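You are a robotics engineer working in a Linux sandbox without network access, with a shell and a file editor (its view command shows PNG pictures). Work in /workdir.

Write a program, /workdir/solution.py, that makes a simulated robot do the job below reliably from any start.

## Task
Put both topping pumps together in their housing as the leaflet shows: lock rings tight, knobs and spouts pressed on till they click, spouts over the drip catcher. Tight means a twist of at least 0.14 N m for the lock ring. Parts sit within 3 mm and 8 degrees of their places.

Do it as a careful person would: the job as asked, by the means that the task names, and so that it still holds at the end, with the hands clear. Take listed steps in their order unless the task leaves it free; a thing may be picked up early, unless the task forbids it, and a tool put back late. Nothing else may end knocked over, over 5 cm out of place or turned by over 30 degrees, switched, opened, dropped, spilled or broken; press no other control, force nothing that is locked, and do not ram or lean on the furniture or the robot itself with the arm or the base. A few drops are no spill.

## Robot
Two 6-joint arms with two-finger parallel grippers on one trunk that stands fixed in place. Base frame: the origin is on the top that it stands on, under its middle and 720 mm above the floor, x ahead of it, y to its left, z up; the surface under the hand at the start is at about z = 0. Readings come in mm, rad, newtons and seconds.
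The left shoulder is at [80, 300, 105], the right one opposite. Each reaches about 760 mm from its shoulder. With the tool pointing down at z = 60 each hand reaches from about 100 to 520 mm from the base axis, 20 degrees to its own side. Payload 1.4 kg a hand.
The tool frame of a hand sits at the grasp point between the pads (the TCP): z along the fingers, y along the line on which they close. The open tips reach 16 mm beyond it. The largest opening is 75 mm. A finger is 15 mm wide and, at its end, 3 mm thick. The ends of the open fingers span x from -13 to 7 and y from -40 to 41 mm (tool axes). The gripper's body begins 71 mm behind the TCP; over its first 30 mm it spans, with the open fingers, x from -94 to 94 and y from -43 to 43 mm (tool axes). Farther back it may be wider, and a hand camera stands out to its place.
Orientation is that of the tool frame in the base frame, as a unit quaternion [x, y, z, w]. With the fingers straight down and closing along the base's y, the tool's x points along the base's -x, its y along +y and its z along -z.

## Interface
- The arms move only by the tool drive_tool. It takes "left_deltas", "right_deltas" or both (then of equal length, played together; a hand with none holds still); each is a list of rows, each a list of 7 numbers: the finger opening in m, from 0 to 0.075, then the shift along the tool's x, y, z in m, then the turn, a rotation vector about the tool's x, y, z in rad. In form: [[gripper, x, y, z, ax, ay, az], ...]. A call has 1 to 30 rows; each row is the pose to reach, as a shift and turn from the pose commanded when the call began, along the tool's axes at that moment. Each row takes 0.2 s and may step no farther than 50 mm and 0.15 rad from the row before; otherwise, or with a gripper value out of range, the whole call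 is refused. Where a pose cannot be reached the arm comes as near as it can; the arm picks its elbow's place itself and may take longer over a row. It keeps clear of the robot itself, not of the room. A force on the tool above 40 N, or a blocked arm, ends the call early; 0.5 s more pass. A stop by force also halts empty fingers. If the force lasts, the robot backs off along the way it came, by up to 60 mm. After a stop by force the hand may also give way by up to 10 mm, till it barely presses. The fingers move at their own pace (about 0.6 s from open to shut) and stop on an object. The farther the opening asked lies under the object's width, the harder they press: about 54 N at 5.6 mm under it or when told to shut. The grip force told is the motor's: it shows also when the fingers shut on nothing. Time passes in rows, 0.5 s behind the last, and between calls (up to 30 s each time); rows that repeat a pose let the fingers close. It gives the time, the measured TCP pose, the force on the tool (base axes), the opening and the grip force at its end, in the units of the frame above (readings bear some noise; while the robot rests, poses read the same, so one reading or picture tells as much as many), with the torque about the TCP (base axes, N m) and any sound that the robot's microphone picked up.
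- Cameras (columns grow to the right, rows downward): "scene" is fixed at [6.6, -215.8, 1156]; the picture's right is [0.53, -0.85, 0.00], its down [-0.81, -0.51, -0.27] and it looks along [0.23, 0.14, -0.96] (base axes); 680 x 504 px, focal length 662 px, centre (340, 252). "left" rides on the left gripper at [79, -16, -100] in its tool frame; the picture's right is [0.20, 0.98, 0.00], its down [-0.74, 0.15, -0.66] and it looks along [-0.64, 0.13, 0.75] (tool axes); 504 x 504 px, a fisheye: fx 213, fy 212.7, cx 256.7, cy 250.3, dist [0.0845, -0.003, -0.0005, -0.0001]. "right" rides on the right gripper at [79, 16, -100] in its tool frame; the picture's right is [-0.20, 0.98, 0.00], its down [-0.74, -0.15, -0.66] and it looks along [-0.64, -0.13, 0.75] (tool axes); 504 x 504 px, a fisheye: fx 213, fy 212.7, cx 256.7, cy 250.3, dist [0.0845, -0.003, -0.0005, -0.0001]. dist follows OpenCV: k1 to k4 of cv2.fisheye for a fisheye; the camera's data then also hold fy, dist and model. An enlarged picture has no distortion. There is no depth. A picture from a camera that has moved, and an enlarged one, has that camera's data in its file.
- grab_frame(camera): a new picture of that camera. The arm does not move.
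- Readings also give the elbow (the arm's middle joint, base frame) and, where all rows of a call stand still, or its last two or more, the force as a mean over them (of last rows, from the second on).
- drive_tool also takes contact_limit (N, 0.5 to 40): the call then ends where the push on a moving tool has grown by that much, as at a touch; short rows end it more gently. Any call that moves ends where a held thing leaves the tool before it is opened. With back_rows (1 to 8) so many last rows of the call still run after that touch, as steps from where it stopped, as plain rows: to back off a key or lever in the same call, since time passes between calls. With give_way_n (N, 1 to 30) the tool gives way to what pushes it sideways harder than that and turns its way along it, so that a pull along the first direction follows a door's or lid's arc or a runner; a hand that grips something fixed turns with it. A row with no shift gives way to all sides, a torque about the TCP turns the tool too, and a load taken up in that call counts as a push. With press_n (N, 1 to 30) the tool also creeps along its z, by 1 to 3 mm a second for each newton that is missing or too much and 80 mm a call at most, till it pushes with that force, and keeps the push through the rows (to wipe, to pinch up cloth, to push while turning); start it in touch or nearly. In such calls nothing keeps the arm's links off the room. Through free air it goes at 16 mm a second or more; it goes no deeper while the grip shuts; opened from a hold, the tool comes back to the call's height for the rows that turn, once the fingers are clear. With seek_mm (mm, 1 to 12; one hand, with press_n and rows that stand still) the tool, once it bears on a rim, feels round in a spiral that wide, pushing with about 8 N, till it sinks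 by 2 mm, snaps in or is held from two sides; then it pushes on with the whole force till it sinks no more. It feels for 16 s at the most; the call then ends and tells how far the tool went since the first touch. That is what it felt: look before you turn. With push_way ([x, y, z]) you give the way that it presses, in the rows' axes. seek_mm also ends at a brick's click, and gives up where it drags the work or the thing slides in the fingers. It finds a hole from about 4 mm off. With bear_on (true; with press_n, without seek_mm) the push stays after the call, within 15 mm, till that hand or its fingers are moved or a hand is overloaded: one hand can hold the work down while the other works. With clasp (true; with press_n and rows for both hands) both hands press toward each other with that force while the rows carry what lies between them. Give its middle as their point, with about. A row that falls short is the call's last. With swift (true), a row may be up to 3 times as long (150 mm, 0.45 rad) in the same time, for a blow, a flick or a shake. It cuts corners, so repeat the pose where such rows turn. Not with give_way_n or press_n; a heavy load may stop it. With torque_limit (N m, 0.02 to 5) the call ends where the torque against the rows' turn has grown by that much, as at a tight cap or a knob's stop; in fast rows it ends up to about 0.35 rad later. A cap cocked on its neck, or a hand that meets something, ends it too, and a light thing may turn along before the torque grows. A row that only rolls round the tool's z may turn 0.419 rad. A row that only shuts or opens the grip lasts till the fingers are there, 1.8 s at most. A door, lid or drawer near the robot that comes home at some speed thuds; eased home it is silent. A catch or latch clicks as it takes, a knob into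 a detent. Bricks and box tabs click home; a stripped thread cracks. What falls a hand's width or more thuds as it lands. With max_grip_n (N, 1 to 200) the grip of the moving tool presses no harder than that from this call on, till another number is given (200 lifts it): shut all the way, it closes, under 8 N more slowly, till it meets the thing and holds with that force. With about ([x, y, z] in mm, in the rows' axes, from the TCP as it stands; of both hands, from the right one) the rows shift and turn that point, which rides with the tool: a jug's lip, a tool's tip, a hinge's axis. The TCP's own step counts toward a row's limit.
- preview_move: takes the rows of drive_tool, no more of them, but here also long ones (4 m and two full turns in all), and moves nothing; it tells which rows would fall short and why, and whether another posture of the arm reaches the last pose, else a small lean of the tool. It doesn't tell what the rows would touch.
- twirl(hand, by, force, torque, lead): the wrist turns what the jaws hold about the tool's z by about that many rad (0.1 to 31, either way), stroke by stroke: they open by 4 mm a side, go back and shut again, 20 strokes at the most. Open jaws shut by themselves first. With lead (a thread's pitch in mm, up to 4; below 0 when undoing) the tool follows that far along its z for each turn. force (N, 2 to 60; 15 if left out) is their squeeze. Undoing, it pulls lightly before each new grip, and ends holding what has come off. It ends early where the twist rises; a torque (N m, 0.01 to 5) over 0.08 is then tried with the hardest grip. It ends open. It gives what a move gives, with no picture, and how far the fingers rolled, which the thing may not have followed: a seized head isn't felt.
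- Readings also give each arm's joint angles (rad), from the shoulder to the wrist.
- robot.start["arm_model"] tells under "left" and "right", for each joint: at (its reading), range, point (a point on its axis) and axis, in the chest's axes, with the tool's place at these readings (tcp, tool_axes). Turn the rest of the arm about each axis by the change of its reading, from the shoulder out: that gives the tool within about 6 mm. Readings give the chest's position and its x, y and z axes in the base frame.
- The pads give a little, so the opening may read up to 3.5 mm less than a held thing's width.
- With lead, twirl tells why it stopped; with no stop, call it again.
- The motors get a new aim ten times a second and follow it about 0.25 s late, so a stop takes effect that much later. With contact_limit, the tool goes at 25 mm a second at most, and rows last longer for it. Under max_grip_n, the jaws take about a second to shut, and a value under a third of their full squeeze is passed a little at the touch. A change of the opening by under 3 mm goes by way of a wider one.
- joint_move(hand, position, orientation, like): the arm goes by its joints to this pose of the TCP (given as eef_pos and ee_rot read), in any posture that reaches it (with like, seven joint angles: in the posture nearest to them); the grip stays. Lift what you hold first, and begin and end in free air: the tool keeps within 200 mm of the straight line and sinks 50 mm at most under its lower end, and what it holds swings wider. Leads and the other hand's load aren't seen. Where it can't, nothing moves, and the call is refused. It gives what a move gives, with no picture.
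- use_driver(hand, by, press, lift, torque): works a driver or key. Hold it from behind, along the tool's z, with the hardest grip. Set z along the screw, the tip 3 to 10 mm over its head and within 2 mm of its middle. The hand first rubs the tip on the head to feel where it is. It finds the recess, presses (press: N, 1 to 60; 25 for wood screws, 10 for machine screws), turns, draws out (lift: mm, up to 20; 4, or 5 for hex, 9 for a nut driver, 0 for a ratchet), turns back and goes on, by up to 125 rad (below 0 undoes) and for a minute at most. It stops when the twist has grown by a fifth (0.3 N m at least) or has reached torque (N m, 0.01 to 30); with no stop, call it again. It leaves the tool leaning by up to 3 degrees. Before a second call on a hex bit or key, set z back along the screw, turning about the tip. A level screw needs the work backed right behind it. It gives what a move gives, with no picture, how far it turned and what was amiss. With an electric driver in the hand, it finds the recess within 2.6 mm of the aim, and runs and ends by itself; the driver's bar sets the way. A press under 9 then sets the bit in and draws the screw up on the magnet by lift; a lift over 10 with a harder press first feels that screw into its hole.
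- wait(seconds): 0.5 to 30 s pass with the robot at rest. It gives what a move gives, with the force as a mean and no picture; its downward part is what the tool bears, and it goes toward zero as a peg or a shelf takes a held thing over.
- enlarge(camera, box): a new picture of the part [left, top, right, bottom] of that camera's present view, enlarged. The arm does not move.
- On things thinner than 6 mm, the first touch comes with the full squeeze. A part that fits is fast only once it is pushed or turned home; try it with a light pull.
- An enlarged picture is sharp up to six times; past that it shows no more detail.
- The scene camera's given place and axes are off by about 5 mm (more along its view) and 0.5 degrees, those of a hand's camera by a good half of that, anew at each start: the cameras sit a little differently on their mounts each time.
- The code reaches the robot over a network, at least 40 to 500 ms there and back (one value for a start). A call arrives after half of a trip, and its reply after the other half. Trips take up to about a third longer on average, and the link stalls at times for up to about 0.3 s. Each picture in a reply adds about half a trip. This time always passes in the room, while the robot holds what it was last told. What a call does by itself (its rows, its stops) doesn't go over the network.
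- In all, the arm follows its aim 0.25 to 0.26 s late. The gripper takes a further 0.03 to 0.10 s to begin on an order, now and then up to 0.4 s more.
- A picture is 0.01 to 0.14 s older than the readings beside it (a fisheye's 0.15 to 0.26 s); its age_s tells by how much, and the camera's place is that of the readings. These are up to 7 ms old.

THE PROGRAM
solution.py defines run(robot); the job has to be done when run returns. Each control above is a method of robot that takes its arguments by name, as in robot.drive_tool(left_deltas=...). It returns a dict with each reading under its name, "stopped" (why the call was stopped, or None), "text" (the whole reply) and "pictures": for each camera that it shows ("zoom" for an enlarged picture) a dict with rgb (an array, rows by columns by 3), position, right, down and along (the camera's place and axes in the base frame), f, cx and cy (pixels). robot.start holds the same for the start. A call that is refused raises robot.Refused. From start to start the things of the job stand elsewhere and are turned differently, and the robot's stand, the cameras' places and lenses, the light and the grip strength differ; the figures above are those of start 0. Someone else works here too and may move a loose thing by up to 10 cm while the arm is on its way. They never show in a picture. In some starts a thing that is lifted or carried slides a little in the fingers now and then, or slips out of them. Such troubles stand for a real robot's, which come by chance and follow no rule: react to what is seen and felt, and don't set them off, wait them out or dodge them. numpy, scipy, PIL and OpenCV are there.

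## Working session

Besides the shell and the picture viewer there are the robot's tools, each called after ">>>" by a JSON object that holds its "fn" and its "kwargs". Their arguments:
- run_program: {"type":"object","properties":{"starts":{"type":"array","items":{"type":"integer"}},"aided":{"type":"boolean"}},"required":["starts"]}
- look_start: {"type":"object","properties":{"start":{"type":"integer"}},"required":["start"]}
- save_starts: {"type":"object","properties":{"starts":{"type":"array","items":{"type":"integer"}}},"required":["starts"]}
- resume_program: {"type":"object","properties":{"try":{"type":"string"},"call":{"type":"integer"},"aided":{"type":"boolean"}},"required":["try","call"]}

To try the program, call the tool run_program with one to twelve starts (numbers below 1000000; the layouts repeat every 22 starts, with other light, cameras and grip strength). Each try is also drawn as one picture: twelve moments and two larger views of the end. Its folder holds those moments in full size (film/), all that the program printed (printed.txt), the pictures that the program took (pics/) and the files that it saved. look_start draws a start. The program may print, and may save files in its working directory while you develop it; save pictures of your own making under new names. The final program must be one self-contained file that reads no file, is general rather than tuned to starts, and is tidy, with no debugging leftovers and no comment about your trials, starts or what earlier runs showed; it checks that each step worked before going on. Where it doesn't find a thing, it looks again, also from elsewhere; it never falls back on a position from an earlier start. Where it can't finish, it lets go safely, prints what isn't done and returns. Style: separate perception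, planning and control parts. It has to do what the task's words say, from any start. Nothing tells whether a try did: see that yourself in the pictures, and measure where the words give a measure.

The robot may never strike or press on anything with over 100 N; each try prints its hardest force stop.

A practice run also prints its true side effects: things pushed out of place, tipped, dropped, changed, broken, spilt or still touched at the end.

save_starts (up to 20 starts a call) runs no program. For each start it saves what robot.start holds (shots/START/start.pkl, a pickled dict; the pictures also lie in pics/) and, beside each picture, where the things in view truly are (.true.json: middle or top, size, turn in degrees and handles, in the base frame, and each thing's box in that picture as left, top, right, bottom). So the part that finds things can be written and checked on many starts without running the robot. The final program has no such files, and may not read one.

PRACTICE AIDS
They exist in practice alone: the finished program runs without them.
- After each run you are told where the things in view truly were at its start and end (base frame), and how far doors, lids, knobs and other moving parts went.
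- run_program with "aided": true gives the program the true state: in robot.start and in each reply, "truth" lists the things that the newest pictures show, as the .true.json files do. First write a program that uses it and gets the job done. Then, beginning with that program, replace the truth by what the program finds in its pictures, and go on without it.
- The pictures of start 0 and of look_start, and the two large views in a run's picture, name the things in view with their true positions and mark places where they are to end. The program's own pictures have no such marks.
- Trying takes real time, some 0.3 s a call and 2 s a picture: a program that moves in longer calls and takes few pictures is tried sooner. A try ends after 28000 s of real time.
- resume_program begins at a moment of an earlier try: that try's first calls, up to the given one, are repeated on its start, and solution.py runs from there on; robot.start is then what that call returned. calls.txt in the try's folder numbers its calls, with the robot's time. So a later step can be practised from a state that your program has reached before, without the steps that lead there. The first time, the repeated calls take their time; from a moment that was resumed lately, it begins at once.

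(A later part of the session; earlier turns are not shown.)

```bash
cd /workdir; cat src/4_task.py
```

```text
# ======================================================================================================
# TASK
# ======================================================================================================

ASIDE = [-1.5, 0.0, 1.0, 1.45, 0.0, 0.0]
SURVEY = [[-0.07, -0.01, 1.77, 1.16, -0.61, 1.78], [-1.15, -0.2, 1.86, 1.09, -0.43, 1.75],
          [-1.64, -0.44, 2.12, 1.41, -0.74, 1.26], [-1.6, -0.41, 1.96, 1.47, -0.25, 1.79],
          [0.75, -0.43, 1.84, 1.46, 0.02, 1.52], [0.36, 0.4, 1.13, 1.32, 0.33, -1.24],
          [0.82, -0.19, 1.81, 1.36, 0.46, -1.55], [-0.2, 0.09, 1.71, 1.18, 0.52, -1.74],
          [-1.03, -0.46, 1.92, 1.47, 0.22, -1.47]]
ASIDES = (0j, 0j, 1.8 + 0j, -0.9 + 1.6j, -0.9 - 1.6j, -3 + 0j, 1.5 + 2.6j, 1.5 - 2.6j)
CAUGHT = 4.5   # a part that stays this far over its aim has caught on something


class Handler:
    """Looking, taking and letting go."""

    def __init__(self, robot):
        self.rig = Rig(robot)
        self.world = World({hand: self.rig.mount(hand) for hand in HANDS})
        self.random = np.random.default_rng(1)

    @property
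    def held(self):
        return next((thing for thing in self.world.things if thing.hand), None)

    def load(self, hand):
        return self.held if self.held and self.held.hand == hand else None

    def tool(self, hand):
        return self.world.cameras[hand].links(self.rig.joints(hand))[-1]

    def joints_for(self, hand, tools):
        joints = self.world.cameras[hand].solve(tools)
        if (joint_room(hand, joints) < -0.02).any():
            raise Setback("the place is out of reach")
        return joints

    # ---- Moving

    def travel(self, hand, goal):
        """Goes to a posture round all that is in the way. Tells whether there was a way."""
        start, load = self.rig.joints(hand), self.load(hand)
        if abs(goal - start).max() < 0.02:
            return True
        space = Space(self.world, hand, [self.rig.joints(OTHER[hand])])
        opening = load.width if load else self.rig.opening[hand]
        path = space.path(start, goal, opening, load, self.random)
        if path is not None:
            path = divided(path, 12)[1:]
            speeds = np.interp(space.clearance(path, opening, load), [15, space.FAR], [100, 200 if load else 240])
            self.rig.move({hand: path}, speeds, HANDLING[load.kind].weight if load else 0.0)
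        return path is not None

    def travel_to(self, hand, tool):
        goal, other = self.joints_for(hand, tool), OTHER[hand]
        if not (self.travel(hand, goal) or self.travel(other, mirrored(other, ASIDE)) and self.travel(hand, goal)):
            raise Setback("there is no clear way")

    def reach(self, hand, *tools, speed=80, free=True):
        """Goes through tool poses in straight lines."""
        line, load = [self.tool(hand)], self.load(hand)
        for tool in tools:
            line += list(nudged(line[-1], np.outer(np.arange(1, 9) / 8, step_between(line[-1], tool))))
        weight = HANDLING[load.kind].weight if load else 0.0
        self.rig.move({hand: self.joints_for(hand, np.array(line[1:]))}, speed, weight, free)

    def back_off(self, hand):
        """Leaves along the fingers, or lifts a held part, as far as the arm can."""
        tool, ways = self.tool(hand), np.linspace(0, STAND_OFF, 9)
        tools = shift(z=ways) @ tool if self.load(hand) else tool @ shift(z=-ways)
        joints = self.world.cameras[hand].solve(tools)
        joints = joints[:1 + np.cumprod(joint_room(hand, joints[1:]) > 0).sum()]
        gaps = Space(self.world, hand).clearance(joints, self.rig.width(hand), self.load(hand))
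        gaps = gaps[np.cumprod(gaps > min(0, gaps[0]) - 2) > 0]
        if farthest := np.argmax(gaps.clip(None, 12) + 0.1 * np.arange(len(gaps))):
            self.reach(hand, tools[farthest])

    # ---- Looking

    def view(self, camera, box=None):
        picture = self.rig.picture(camera, box)
        if camera == "scene":
            return self.world.add_view(camera, picture)
        opening = None if self.rig.opening[camera] < 15 else self.rig.width(camera)
        return self.world.add_view(camera, picture, self.rig.joints(camera), opening)

    def close_up(self, camera, point):
        """A list with an enlarged view of a point, if the camera has it in sight."""
        if camera == "scene":
            pose = camera_pose(self.rig.robot.start["pictures"][camera])
        else:
            pose = self.tool(camera) @ self.world.cameras[camera].mount
        box = self.rig.box_around(camera, carry(inv(pose), point[None])[0], 270)
        return [self.view(camera, box)] if box else []

    def look(self, hand, point=None, closely=False):
        """Takes the hand's view and, of a point, enlarged views with the other cameras, and updates the world."""
        self.world.remember(keep=5)
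        cameras = [] if point is None else ["scene", OTHER[hand]] + [hand] * closely
        views = [view for camera in cameras for view in self.close_up(camera, point)] + [self.view(hand)]
        self.world.adjust()
        if part := self.held:
            tool = self.tool(part.hand)
            self.world.follow(part, views, [(tool @ grip, gripped(tool, grip)) for grip in slips(part.in_hand)])
            part.in_hand = inv(tool) @ part.pose
        if self.world.revise(views):
            self.world.adjust()
        return views

    def scan(self):
        """The scene camera's view of the table, in enlarged tiles."""
        picture = self.rig.robot.start["pictures"]["scene"]
        table = np.mgrid[-40:621:60, -800:641:60, 0:101:100].reshape(3, -1).T
        pixels = pixels_of(picture, carry(inv(camera_pose(picture)), table))
        size = np.array(picture["rgb"].shape[1::-1])
        corners = [size * (x, y) for x in (0, 0.32, 0.64) for y in (0, 0.32, 0.64)]
        return [self.view("scene", np.r_[corner, corner + 0.36 * size].astype(int).tolist()) for corner in corners
                if (abs(pixels - corner - 0.18 * size) < 0.16 * size).all(1).any()]

    def survey(self):
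        """Finds the things and calibrates the arms, from postures above everything on the table."""
        world, rig = self.world, self.rig
        rig.move({hand: [np.r_[rig.joints(hand)[0], 0.1, 1.1, 1.45, 0, rig.joints(hand)[5]], mirrored(hand, ASIDE)]
                  for hand in HANDS}, 200)
        world.discover(self.scan())
        world.adjust()
        for posture in SURVEY:
            rig.move({hand: [mirrored(hand, posture)] for hand in HANDS}, 220)
            for hand in HANDS:
                self.view(hand)
            world.adjust()
            world.discover(world.views, [kind for kind, shape in SHAPES.items() if shape.flat])
        for _ in range(2):
            for view in world.views:
                world.register(view)
            world.adjust(4)
            for thing in list(world.things):
                world.forget(thing)
            world.discover(world.views)
            world.adjust(4)

    def inspect(self, point):
        """Looks at a point with a free hand, from a new side."""
        postures, free = {hand: self.rig.joints(hand) for hand in HANDS}, [hand for hand in HANDS if not self.load(hand)]
        for hand, goal in plan_looks(self.world, postures, free, point, self.random):
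            if self.travel(hand, goal):
                return self.look(hand, point, closely=True)
        return []

    def search(self, kind, hints):
        """Looks for a missing thing: where there are hints first, then all over the table. Tells whether it was found."""
        grid = np.mgrid[80:541:230, -690:571:210, 10:11].reshape(3, -1).T
        points, known = [*hints, *hints, None, *self.random.permutation(grid), None], len(self.world.all(kind))
        while points and len(self.world.all(kind)) == known:
            point = points.pop(0)
            if self.scan() if point is None else self.inspect(point):
                self.world.discover([view for view in self.world.views if view.number >= self.world.last_loss])
                fresh = [spot for spot in self.world.hints(kind) if all(norm(spot - hint) > 70 for hint in hints)]
                hints, points = hints + fresh[:1], fresh[:1] * 2 + points
        return len(self.world.all(kind)) > known

    def post_watcher(self, hand, tools, point):
        """Sets the other hand where it sees a point and leaves room for this one's tool poses."""
        other = OTHER[hand]
        postures = [self.rig.joints(hand), *self.joints_for(hand, np.array(tools))]
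        choices = plan_watch(self.world, other, self.rig.joints(other), postures, point, self.random)
        any(self.travel(other, goal) for goal in [*choices, mirrored(other, ASIDE)])

    # ---- Taking and letting go

    def approach(self, move):
        """Brings the open fingers round a part, by sight."""
        part, hand, planned = move.part, move.hand, move.take
        self.rig.opening[hand] = Space(self.world, hand).roomiest_opening(planned, move.grasp["width"])
        self.travel_to(hand, planned @ shift(z=-STAND_OFF))
        unseen = all(support_for(part, self.look(hand, point, closely=True)) < 0.4 for point in (None, part.middle))
        if unseen and not (part.fitted or part.hand):
            part.failed_grasps.append(move.grasp["pose"])
            if all(support_for(part, self.inspect(part.middle)) < 0.4 for _ in range(2)):
                self.world.forget(part)
                self.search(part.kind, [part.middle])
            raise Setback(f"the {part.kind} wasn't seen where it had been")
        for nearness in (2, 5):
            if not close_to(move.take, planned, 7, 0.15):
                raise Setback(f"the {part.kind} doesn't lie as planned")
            self.reach(hand, move.take @ shift(z=0.8 * (inv(move.take) @ self.tool(hand))[Z, 3]), move.take)
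            if not close_to(self.tool(hand), move.take, 6, 0.1):
                break
            self.look(hand)
            if close_to(self.tool(hand), move.take, nearness, 0.025 * nearness):
                return
        part.failed_grasps.append(move.grasp["pose"])
        self.back_off(hand)
        self.disturbed(part, hand)
        raise Setback(f"the fingers didn't get round the {part.kind}")

    def disturbed(self, part, hand):
        """Looks anew for a part that the fingers may have pushed."""
        self.world.remember()
        self.world.loosen(part, spread=part.belief and ADRIFT)
        self.look(hand, part.middle)

    def take(self, move):
        part, hand, width = move.part, move.hand, move.grasp["width"]
        self.approach(move)
        self.world.remember()
        opening = self.rig.opening[hand]
        if not max(0.4, width - 5) < self.rig.grip(hand, HANDLING[part.kind].squeeze) < width + 5.5:
            part.failed_grasps.append(move.grasp["pose"])
            self.rig.open(hand, opening)
            self.back_off(hand)
            self.disturbed(part, hand)
            raise Setback(f"the fingers missed the {part.kind}")
        if giver := part.hand:
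            self.rig.open(giver, opening_for(self.rig.width(giver) + 8))
        self.world.loosen(part)
        amiss = to_step(inv(self.tool(hand)) @ move.take) * [1, 0, 1, 0, 1, 0]   # the pads set the rest right
        part.hand, part.in_hand, part.width = hand, to_pose(amiss) @ inv(move.grasp["pose"]), self.rig.width(hand)
        if giver:
            self.reach(giver, self.tool(giver) @ shift(z=-STAND_OFF))
        elif part.lift:
            self.reach(hand, *shift(z=[0, part.lift]) @ slide_clear(part) @ self.tool(hand))
            part.lift = LIFT

    def let_go(self, part):
        hand = part.hand
        self.world.remember()
        self.rig.relax(hand)
        part.pose, part.hand = self.tool(hand) @ part.in_hand, None
        self.rig.open(hand, Space(self.world, hand).roomiest_opening(self.tool(hand), part.width + 1))
        self.world.loosen(part)

    def align(self, move, height):
        """Brings the held part, by sight, right over its place."""
        part, hand = move.part, move.hand
        for _ in range(4):
            self.look(hand, move.place.mouth)
            if not close_to(inv(part.in_hand), move.grasp["pose"], 6, 0.15):
                raise Setback(f"the {part.kind} slid in the fingers")
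            wanted = shift(z=height) @ move.give
            if close_to(part.pose, wanted @ part.in_hand, 3.5, 0.05):
                return
            if not close_to(self.tool(hand), wanted, 25, 0.3):
                raise Setback("the place has moved")
            self.reach(hand, wanted)

    def height(self, move):
        """How far the held part is over its place."""
        return self.tool(move.hand)[Z, 3] - move.give[Z, 3]

    def lower(self, move, height, depth, aside=0j, feel=False):
        """Lowers the held part between two heights over its place. Gives how far it fell short."""
        hand, gate = move.hand, max(depth, height - 20)
        self.align(move, height)
        self.reach(hand, *shift(aside.real, aside.imag, [height, gate]) @ move.give, speed=25, free=False)
        if feel and self.height(move) > gate + CAUGHT:
            self.rig.seek(hand, -self.tool(hand)[Z, :3])
            aside = complex(*(self.tool(hand) - move.give)[:2, 3])
        if gate > depth and self.height(move) < gate + CAUGHT:
            self.reach(hand, shift(aside.real, aside.imag, depth) @ move.give, speed=50, free=False)
        return self.height(move) - depth

    def withdraw(self, move, height):
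        self.reach(move.hand, shift(z=height - self.height(move)) @ self.tool(move.hand))

    def insert(self, move, height, depth, feel_from=len(ASIDES)):
        """Lowers the held part into or onto something. Where it catches, it is tried a little aside,
        and from a given attempt on it feels round for the hole."""
        for attempt, aside in enumerate(ASIDES):
            if self.lower(move, height, depth, aside, feel=attempt >= feel_from) < CAUGHT or self.rig.heard("snap"):
                return
            self.withdraw(move, height)
        move.part.failed_grasps.append(inv(move.part.in_hand))
        raise Setback("it didn't go in")

    def set_down(self, move):
        self.travel_to(move.hand, shift(z=move.place.rise) @ move.give)
        if move.place.base:
            self.insert(move, move.place.rise, -1.5, feel_from=0)
        elif self.lower(move, move.place.rise, -1.5) > 16:
            self.back_off(move.hand)
            move.part.stopovers = ()
            raise Setback("something is in the way")
        self.let_go(move.part)
        self.back_off(move.hand)
        self.look(move.hand, move.part.middle)

    def hand_over(self, move):
        self.travel_to(move.hand, move.give)
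        self.look(move.hand, move.place.pose[:3, 3])
        self.take(replace(move, hand=OTHER[move.hand], grasp=move.place.next_grasp, start_turn=np.eye(4)))


@dataclass
class Step:
    """One step of the leaflet."""
    kind: str
    base: str            # the kind of thing that the part goes into or onto
< truncated lines 302-341 >
...ide for side in step.sides if (step.kind, side) not in self.fitted]

    def place(self, step, side):
        base = self.fitted.get((step.base, side)) or self.world.all(step.base)[0]
        x, y, z = step.seat
        return Place(shift(side * x, y, z + step.drop), step.stops[0] - step.drop, base)

    def assemble(self):
        self.survey()
        for kind, hints in [(kind, self.world.hints(kind)) for kind in self.world.missing()]:
            if kind in self.world.missing():
                self.search(kind, hints)
        for count, step in enumerate(STEPS + [SPOUTS], 1):   # the catcher passes the spouts, so they are checked again
            while any(map(self.open_sides, STEPS[:count])):
                self.persist(step.kind, self.make_move)
            for side in step.sides:
                if finish := {"ring": self.tighten, "spout": self.point_spout}.get(step.kind):
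                    self.persist(step.kind, finish, step, side)
                self.done.add((step.kind, side))

    def persist(self, kind, action, *subject):
        """Repeats an action, with ever less berth, until it tells that it is through."""
        spent, upset = 0, False
        while spent < (self.PATIENCE if self.setbacks < 5 * self.PATIENCE or kind == "hands" else 0):
            try:
                if upset:
                    self.recover()
                if action(*subject, daring=min(spent // 2, 3)):
                    return
                spent, upset = spent + 0.5, False
            except Setback as setback:
                print(f"{kind}: {setback}")
                spent, upset, self.setbacks = spent + 1, True, self.setbacks + 1
        raise Setback(f"too many setbacks with the {kind}")

    def make_move(self, daring):
        """Brings a part of the first open step to its place, or nearer to it. Tells whether it is there."""
        step = next(filter(self.open_sides, STEPS))
        if self.held and self.held.kind != step.kind:
            self.put_aside(daring)
        for kind in (step.base, step.kind):
            if not [thing for thing in self.world.all(kind) if kind == step.base or not thing.fitted]:
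                if not self.search(kind, self.world.hints(kind)):
                    raise Setback(f"the {kind} wasn't found")
        parts = [self.held] if self.held else [part for part in self.world.all(step.kind) if not part.fitted]
        places = {self.place(step, side): side for side in self.open_sides(step)}
        move = plan_move(self.world, parts, list(places), self.random)
        if not move:
            self.inspect(parts[self.random.integers(len(parts))].middle)
            raise Setback("no grasp was found")
        tools = [move.take] * (not self.held) + [move.give, shift(z=move.place.rise) @ move.give]
        self.post_watcher(move.hand, tools, move.place.mouth)
        if not self.held:
            self.take(move)
        if move.place in places:
            self.put_in(step, move, places[move.place])
        elif move.place.next_grasp is None:
            self.set_down(move)
        else:
            self.hand_over(move)
        return move.place in places

    def put_in(self, step, move, side):
        part, hand = move.part, move.hand
        self.travel_to(hand, shift(z=move.place.rise) @ move.give)
        try:
            {"jar": self.slip_in, "ring": self.thread_on, "catcher": self.rub_in}.get(step.kind, self.push_in)(step, move)
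        except Setback:
            self.check_seat(BODIES, side, self.look(hand, move.place.mouth))
            raise
        self.let_go(part)
        part.fitted, part.lift = True, 0.0 if step.clicks or step.kind == "ring" else move.place.rise
        self.fitted[step.kind, side] = part
        self.world.forget(part)
        self.reckon_fitted()
        self.back_off(hand)
        views = self.look(hand, move.place.mouth)
        for checked in {step.kind: step, BODIES.kind: BODIES}.values():
            self.check_seat(checked, side, views)

    def reckon_fitted(self):
        """All that is in the housing may have shifted a little; what has just gone in is expected at its seat."""
        self.world.loosen(self.world.all("housing")[0])
        for step in STEPS:
            for side in set(step.sides) - set(self.open_sides(step)):
                part, seat = self.fitted[step.kind, side], self.seat(step, side)
                if part not in self.world.things:
                    part.pose = seat
                    self.world.admit(part)
                elif step.kind in ("jar", "body"):
                    part.pose = rigid((levelling(part.pose[:3, Z]) @ part.pose)[:3, :3], [*part.pose[:2, 3], seat[Z, 3]])
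                self.world.loosen(part, spread=SEATED)

    def push_in(self, step, move):
        stops = [stop - step.drop for stop in step.stops]
        for height, depth in zip(stops, stops[1:] + [0 if step.drop or step.clicks else -1.5]):
            self.insert(move, height, depth, step.feel_from)
        if step.clicks:
            self.press_home(move)

    def slip_in(self, _, move):
        """Lowers a jar with one end leading, and lets the housing's walls guide it."""
        hand, place, space = move.hand, move.place, Space(self.world, move.hand)
        outward = np.sign(place.offset[X, 3])

        def tools(leg, end):
            x, y, z, tilt = np.transpose(leg)
            edge = place.pose @ shift(y=55 * end)
            return edge @ shift(outward * x, end * y, z) @ turn(X, -end * tilt) @ inv(edge) @ move.give

        def ease(end):
            joints = space.model.solve(tools(JAR_WAY[0] + JAR_WAY[1], end))
            room = joint_room(hand, joints).min()
            return min(room, space.clearance(joints, move.part.width).min() / 150) if room > 0 else room

        for end in sorted((-1, 1), key=ease, reverse=True) * 2:
            self.align(move, place.rise)
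            if ease(end) < 0:
                continue
            for leg in JAR_WAY:
                way = tools(leg, end)
                self.reach(hand, *way, speed=30, free=False)
                if self.tool(hand)[Z, 3] > way[-1, Z, 3] + CAUGHT + 2 * (leg is JAR_WAY[-1]):
                    break
            else:
                return
            self.withdraw(move, place.rise)
        move.part.failed_grasps.append(inv(move.part.in_hand))
        raise Setback("it didn't go in")

    def thread_on(self, step, move):
        """Brings a ring over the rod and onto the neck. Once there it takes the thread and must not rise again."""
        plunger = min(self.world.all("plunger"), key=lambda thing: norm(thing.middle - move.place.mouth))
        self.insert(replace(move, place=Place(shift(z=66), base=plunger)), 26, -19, feel_from=2)
        self.lower(move, step.stops[1], -1.5, feel=True)

    def rub_in(self, step, move):
        """Sets the catcher down and slides it round, so that no edge stays on the tray's rim."""
        if self.lower(move, step.stops[0], -1.5) > 2 * CAUGHT:
            move.part.failed_grasps.append(inv(move.part.in_hand))
            self.withdraw(move, step.stops[0])
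            raise Setback("it didn't go in")
        round_trip = np.r_[0, 3, [6] * 9, 3, 0] * np.exp(1j * np.arange(13) * PI / 4)
        self.reach(move.hand, *shift(round_trip.real, round_trip.imag, -3) @ move.give, speed=20, free=False)

    def press_home(self, move):
        """Presses the held part down, ever harder while it is seen to be in line, till it clicks."""
        part, hand = move.part, move.hand
        for force in (5, 8, 11, 15, 20, 0):
            if self.rig.heard("snap", "click"):
                return
            if force > 5:
                self.look(hand, move.place.mouth)
            in_line = shift(z=self.height(move)) @ move.give
            if not close_to(self.tool(hand) @ part.in_hand, in_line @ part.in_hand, 6, 0.2):
                break
            if self.rig.push(hand, self.joints_for(hand, in_line), force) and not self.rig.heard("snap", "click"):
                break
        part.failed_grasps.append(inv(part.in_hand))
        self.rig.relax(hand)
        self.back_off(hand)
        raise Setback("it didn't click")

    def seat(self, step, side):
        return shift(z=-step.drop) @ self.place(step, side).pose

    def check_seat(self, step, side, views):
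        """Looks whether a part sits where it should. If it is twice seen elsewhere, it counts as loose again."""
        if not (part := self.fitted.get((step.kind, side))):
            return
        for needed in (1.0, 2.0):
            pose = self.world.astray(part, self.seat(step, side), step.play, views, needed)
            if pose is None:
                return
            if needed < 2:
                views = views + self.inspect(pose[:3, 3])
        nearby = norm((pose - self.seat(step, side))[:3, 3]) < 12 + 0.9 * part.shape.radius and lean(pose) < 0.5
        if part.lift or not nearby:
            del self.fitted[step.kind, side]
            part.fitted, part.lift = False, part.lift if nearby else LIFT
            self.world.loosen(part, pose, nearby and ADRIFT)
            for (kind, its_side), rider in self.fitted.items():
                if step is BODIES and its_side == side and kind != "jar":
                    self.world.forget(rider)
            raise Setback(f"the {part.kind} doesn't sit in its place")

    def point_spout(self, step, side, daring):
        """Looks where a spout points, and swivels it if that isn't straight over the tray."""
        spout, place = self.fitted["spout", side], replace(self.place(step, side), rise=0.0)
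        self.world.remember()
        self.world.loosen(spout, spread=SWIVELLING)
        views = self.inspect(spout.middle)
        self.world.follow(spout, views, [(spout.pose @ turn(Z, yaw), near_to(place.pose, SWIVELLING))
                                         for yaw in (0, 0.5, -0.5, 1, -1)])
        if support_for(spout, views) < 2:
            raise Setback("the spout wasn't seen well")
        if abs(step_between(spout.pose, place.pose)[3 + Z]) < 0.075 + 0.015 * daring:
            return True
        if not (move := plan_touch_up(self.world, spout, place, daring)):
            raise Setback("no grasp was found")
        self.post_watcher(move.hand, [move.take, move.give], spout.middle)
        self.take(move)
        try:
            self.reach(move.hand, move.give, speed=25, free=False)
        finally:
            self.let_go(spout)
            self.world.loosen(spout, spread=SWIVELLING)
        self.back_off(move.hand)
        return False

    def tighten(self, _, side, daring):
        """Screws a ring on, stroke by stroke, till a fresh grip can't turn it any more."""
        ring = self.fitted["ring", side]
        if not (stroke := plan_stroke(self.world, ring, daring)):
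            raise Setback("there is no room to turn it")
        hand, arc, entry = stroke
        self.post_watcher(hand, ring.pose @ arc[::4], ring.middle)
        self.rig.opening[hand] = opening_for(RING_WIDTH)
        self.travel_to(hand, ring.pose @ arc[entry] @ shift(z=-STAND_OFF))
        self.look(hand)
        halfway = shift(z=105 + (self.fitted["body", side].pose - ring.pose)[Z, 3]) @ ring.pose
        self.reach(hand, halfway @ arc[entry])
        joints, proofs = self.joints_for(hand, halfway @ arc), 0
        self.world.remember()
        self.world.loosen(ring, halfway, SCREWED)
        for _ in range(24):
            spinning = ring.screwed > 1.4 * THREAD   # then it lies on the neck without having taken the thread
            turned, resisted = self.stroke(hand, joints, TWISTS[proofs], feel=spinning)
            ring.screwed = ring.screwed * (resisted or not spinning) + turned
            proofs = proofs + 1 if resisted and turned < 0.5 else 0
            if proofs == len(TWISTS):
                if ring.screwed > 0.7 * THREAD:
                    break
                ring.screwed, proofs = max(0, ring.screwed - self.stroke(hand, joints[::-1], 1.0)[0]), 0   # cocked
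        self.swing(hand, joints, entry)
        self.back_off(hand)
        if proofs < len(TWISTS):
            raise Setback("it didn't get tight")
        return True

    def progress(self, hand, joints):
        """Which of these postures the hand has."""
        return norm(joints - self.rig.joints(hand), axis=1).argmin()

    def swing(self, hand, joints, goal):
        """Takes the open hand along an arc of postures to one of them."""
        now = self.progress(hand, joints)
        self.rig.move({hand: joints[np.linspace(now, goal, abs(now - goal) + 1).round().astype(int)]}, 240)

    def stroke(self, hand, joints, twist, feel=False):
        """Turns a ring along an arc of postures. Gives how far it went, and whether the twist stopped it."""
        self.swing(hand, joints, 0)
        stopped = "the fingers missed it"
        if abs(self.rig.grip(hand, min(150 * twist, 54)) - RING_WIDTH) < 6:
            if feel:
                self.rig.seek(hand, -self.tool(hand)[Z, :3])
            stopped = self.rig.follow({hand: joints + joint_give(hand, joints, -3 * UP)}, 150, rest=1, torque_limit=twist)
        self.rig.relax(hand)
        self.rig.open(hand, opening_for(RING_WIDTH))
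        if stopped and "torque" not in stopped:
            raise Setback(stopped)
        return self.progress(hand, joints) * ARC_STEP, bool(stopped)

    def recover(self):
        """Gets clear after a setback, and looks for a part that has slipped."""
        part = self.held
        if part and (self.rig.slipped or self.rig.width(part.hand) < 0.4 * part.width):
            hand, part.hand = part.hand, None
            self.world.forget(part)
            self.rig.open(hand, opening_for(part.width))
            self.back_off(hand)
            self.search(part.kind, [self.tool(hand)[:3, 3] * [1, 1, 0.1]])
        for hand in HANDS:
            if Space(self.world, hand).clearance(self.rig.joints(hand)[None], self.rig.width(hand))[0] < 8:
                self.back_off(hand)

    def put_aside(self, daring):
        if not (move := plan_set_down(self.world, self.held, self.random, daring)):
            raise Setback("there is no room to set it down")
        self.set_down(move)

    def clear_hands(self, daring):
        """Sets down what is held and takes both hands away."""
        if self.held:
            self.put_aside(daring)
        return all([self.travel(hand, mirrored(hand, ASIDE)) for hand in HANDS * 2][2:])


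def run(robot):
    job = Assembly(robot)
    for stage in (job.assemble, lambda: job.persist("hands", job.clear_hands)):
        try:
            job.recover()
            stage()
        except Setback as setback:
            print(f"Stopped: {setback}.")
    undone = [("left ", "", "right ")[side + 1] + step.kind for step in STEPS for side in step.sides
              if (step.kind, side) not in job.done]
    print("Not done: " + ", ".join(undone) if undone else "Both pumps are put together.")
```

```bash
cd /workdir; sed -n 298,345p src/4_task.py; cat src/3_control.py
```

```text
class Step:
    """One step of the leaflet."""
    kind: str
    base: str            # the kind of thing that the part goes into or onto
    seat: tuple          # its place there; x is mirrored for the left pump
    stops: tuple         # heights above that place at which it is lined up
    drop: float = 0.0    # the height at which it is let go
    sides: tuple = (-1, 1)
    clicks: bool = False
    feel_from: int = len(ASIDES)   # the first attempt that feels round; a long part would swivel in the fingers
    play: float = 5.0    # how far aside of its place it may be seen


STEPS = [
    Step("jar", "housing", (51.7, 33, 12), (80,)),
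    BODIES := Step("body", "jar", (0, 16, 14), (98, 18), feel_from=1),
    Step("ball", "body", (0, 0, 2), (126,), drop=120),
    Step("spring", "body", (0, 0, 8), (116,), drop=84),
    Step("plunger", "body", (0, 0, 78), (46,), play=14),
    Step("ring", "body", (0, 0, 108), (63, 14), play=10),
    Step("brown knob", "plunger", (0, 0, 74), (18,), sides=(-1,), clicks=True, feel_from=2),
    Step("red knob", "plunger", (0, 0, 74), (18,), sides=(1,), clicks=True, feel_from=2),
    SPOUTS := Step("spout", "body", (0, -54.3, 91.4), (19,), clicks=True, feel_from=0),
    Step("catcher", "housing", (0, -67.5, 6.2), (14,), sides=(0,)),
]
# A jar's way into the housing, in legs. Each point: outward, toward the leading end, upward, tilt.
JAR_WAY = [[(-6, -6, 77, 0.13), (-6, -6, 63, 0.13)], [(-6, 5, 62, 0.13), (-6, 5, 59, 0)],
           [(-3, 2, 45, 0), (4, 0, 36, 0), (4, 0, 13, 0)], [(0, 0, -1.5, 0)]]
THREAD = 4 * PI   # a ring turns this far till it is tight
TWISTS = (0.25, 0.4)   # N m: it is tight when it withstands both, one after the other


class Assembly(Handler):
    """The leaflet's steps."""
    PATIENCE = 14   # setbacks for each part; for all together five times as many

    def __init__(self, robot):
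        super().__init__(robot)
        self.fitted = {}   # (kind, side) -> the part
        self.setbacks = 0
        self.done = set()  # (kind, side) of those that are also tight, clicked home and turned right

    def open_sides(self, step):
        return [side for side in step.sides if (step.kind, side) not in self.fitted]

    def place(self, step, side):
        base = self.fitted.get((step.base, side)) or self.world.all(step.base)[0]
        x, y, z = step.seat


# ======================================================================================================
# CONTROL
# ======================================================================================================

class Setback(Exception):
    """A step didn't go as planned; it can be planned anew."""


class Rig:
    """The calls to the robot, in joint angles as they are read."""

    def __init__(self, robot):
        self.robot, self.reading = robot, robot.start
        self.aim = {hand: self.joints(hand) for hand in HANDS}   # what the motors were last told
        self.lag = {hand: np.zeros(6) for hand in HANDS}         # how far a loaded arm stays behind that
        self.opening = dict.fromkeys(HANDS, FULL_OPENING)
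        self.sounds, self.slipped = [], False                    # since the last grip

    def joints(self, hand):
        return mirrored(hand, np.delete(self.reading[f"{hand}_joint angles"], 2) - [0, 0, 0, 0, PI / 2, 0])

    def width(self, hand):
        return self.reading[f"{hand}_width"]

    def force(self, hand):
        return np.array(self.reading.get(f"{hand}_mean force", self.reading[f"{hand}_ft_force"]))

    def heard(self, *sounds):
        return any(sound in heard for heard in self.sounds for sound in sounds)

    def mount(self, hand):
        return inv(tool_pose(hand, self.joints(hand))) @ camera_pose(self.robot.start["pictures"][hand])

    def picture(self, camera, box=None):
        reply = self.robot.enlarge(camera=camera, box=box) if box else self.robot.grab_frame(camera=camera)
        return reply["pictures"]["zoom" if box else camera]

    def box_around(self, camera, point, size):
        """The part of a camera's view that shows so many mm around a point in its axes, or None."""
        picture = self.robot.start["pictures"][camera]
        if not in_picture(picture, point, 8):
            return None
        half = np.clip(size / 2 * picture["f"] / norm(point), 42, 125)
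        centre = pixels_of(picture, point).clip(half, np.array(picture["rgb"].shape[1::-1]) - half)
        return np.r_[centre - half, centre + half].astype(int).tolist()

    def drive(self, rows, **options):
        """Takes the hands through rows of joint angles. Gives why they were stopped, or None."""
        for at in range(0, len(next(iter(rows.values()))), 30):
            for hand, joints in rows.items():
                steps = to_step(inv(tool_pose(hand, self.aim[hand])) @ tool_pose(hand, joints[at:at + 30]))
                openings = np.full(len(steps), self.opening[hand])
                options[f"{hand}_deltas"] = np.c_[openings / 1000, steps[:, :3] / 1000, steps[:, 3:]].tolist()
            try:
                self.reading = self.robot.drive_tool(**options)
            except self.robot.Refused as refusal:
                raise Setback(f"a move was refused: {refusal}") from refusal
            stopped = self.reading["stopped"]
            self.sounds.append(str(self.reading.get("heard")))
            self.slipped |= "left the tool" in str(stopped)
            for hand, joints in rows.items():
                goal, short = joints[at:at + 30][-1], f"{hand} hand out of reach" in self.reading["text"]
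                if short and not close_to(*tool_pose(hand, np.array([goal, self.joints(hand)])), 7, 0.06):
                    stopped = stopped or "the arm fell short"
                self.aim[hand] = self.joints(hand) if stopped else goal
            if stopped:
                return stopped
        return None

    def follow(self, paths, speed, rest=0, **options):
        """Drives along paths of joint angles at so many mm a second on each leg, then rests for some rows."""
        timed = {}
        for hand, path in paths.items():
            fine = divided(np.vstack([self.aim[hand], path]), 10)
            tools = tool_pose(hand, fine)
            steps = to_step(inv(tools[:-1]) @ tools[1:])
            lengths = np.maximum(norm(steps[:, :3], axis=1), 340 * norm(steps[:, 3:], axis=1))
            timed[hand] = fine, np.r_[0, np.cumsum(lengths.reshape(-1, 10) / np.reshape(speed, (-1, 1)) + 1e-9)]
        count = int(max(times[-1] for _, times in timed.values()) / 0.2) + 2
        share = np.r_[np.arange(0.5, count - 1), count - 1, [count - 1] * rest] / (count - 1)
        return self.drive({hand: np.array([np.interp(share * times[-1], times, angles) for angles in fine.T]).T
                           for hand, (fine, times) in timed.items()}, **options)

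    def move(self, paths, speed, weight=0.0, free=True):
        """Moves along paths, making up for a load's weight. Unless free, the hand may end in touch."""
        lift = {hand: joint_give(hand, np.array(path), weight * UP) for hand, path in paths.items()}
        stopped = self.follow({hand: path + lift[hand] + self.lag[hand] for hand, path in paths.items()}, speed, rest=1)
        if stopped:
            raise Setback(stopped)
        for hand in paths if free else ():
            behind = self.aim[hand] - lift[hand][-1] - self.joints(hand)
            if weight:
                self.lag[hand] += 0.7 * (behind.clip(-0.06, 0.06) - self.lag[hand])
            else:
                self.aim[hand] = self.aim[hand] - 0.7 * behind

    def push(self, hand, joints, force, speed=40, **options):
        """Aims so that the hand, standing at these joint angles, presses straight down with this force."""
        return self.follow({hand: joints + joint_give(hand, joints, -force * UP)}, speed, rest=2, **options)

    def seek(self, hand, down):
        """Feels round for a hole under the held part; down is given in the tool's axes."""
        if not self.drive({hand: self.aim[hand][None]}, press_n=5, seek_mm=5, push_way=down.tolist()):
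            self.aim[hand] = self.joints(hand)
            self.push(hand, self.aim[hand], 6, speed=6, contact_limit=0.5)   # only a stop tells where the aim is
        self.lag[hand] = np.zeros(6)

    def grip(self, hand, squeeze):
        self.opening[hand], self.slipped, self.sounds = 0.0, False, []
        self.drive({hand: self.aim[hand][None]}, max_grip_n=squeeze)
        return self.width(hand)

    def relax(self, hand):
        """Stops pressing, so that the hand won't spring when it lets go."""
        self.lag[hand] = np.zeros(6)
        self.follow({hand: self.joints(hand)}, 80)

    def open(self, hand, opening):
        """Opens the fingers, but only as far as they go without pressing on anything."""
        self.opening[hand], self.lag[hand] = float(opening), np.zeros(6)
        self.drive({hand: self.aim[hand][None]})
        if self.width(hand) < opening - 5:
            self.opening[hand] = max(self.width(hand) - 3.5, 0.0)
            self.drive({hand: self.aim[hand][None]})
```

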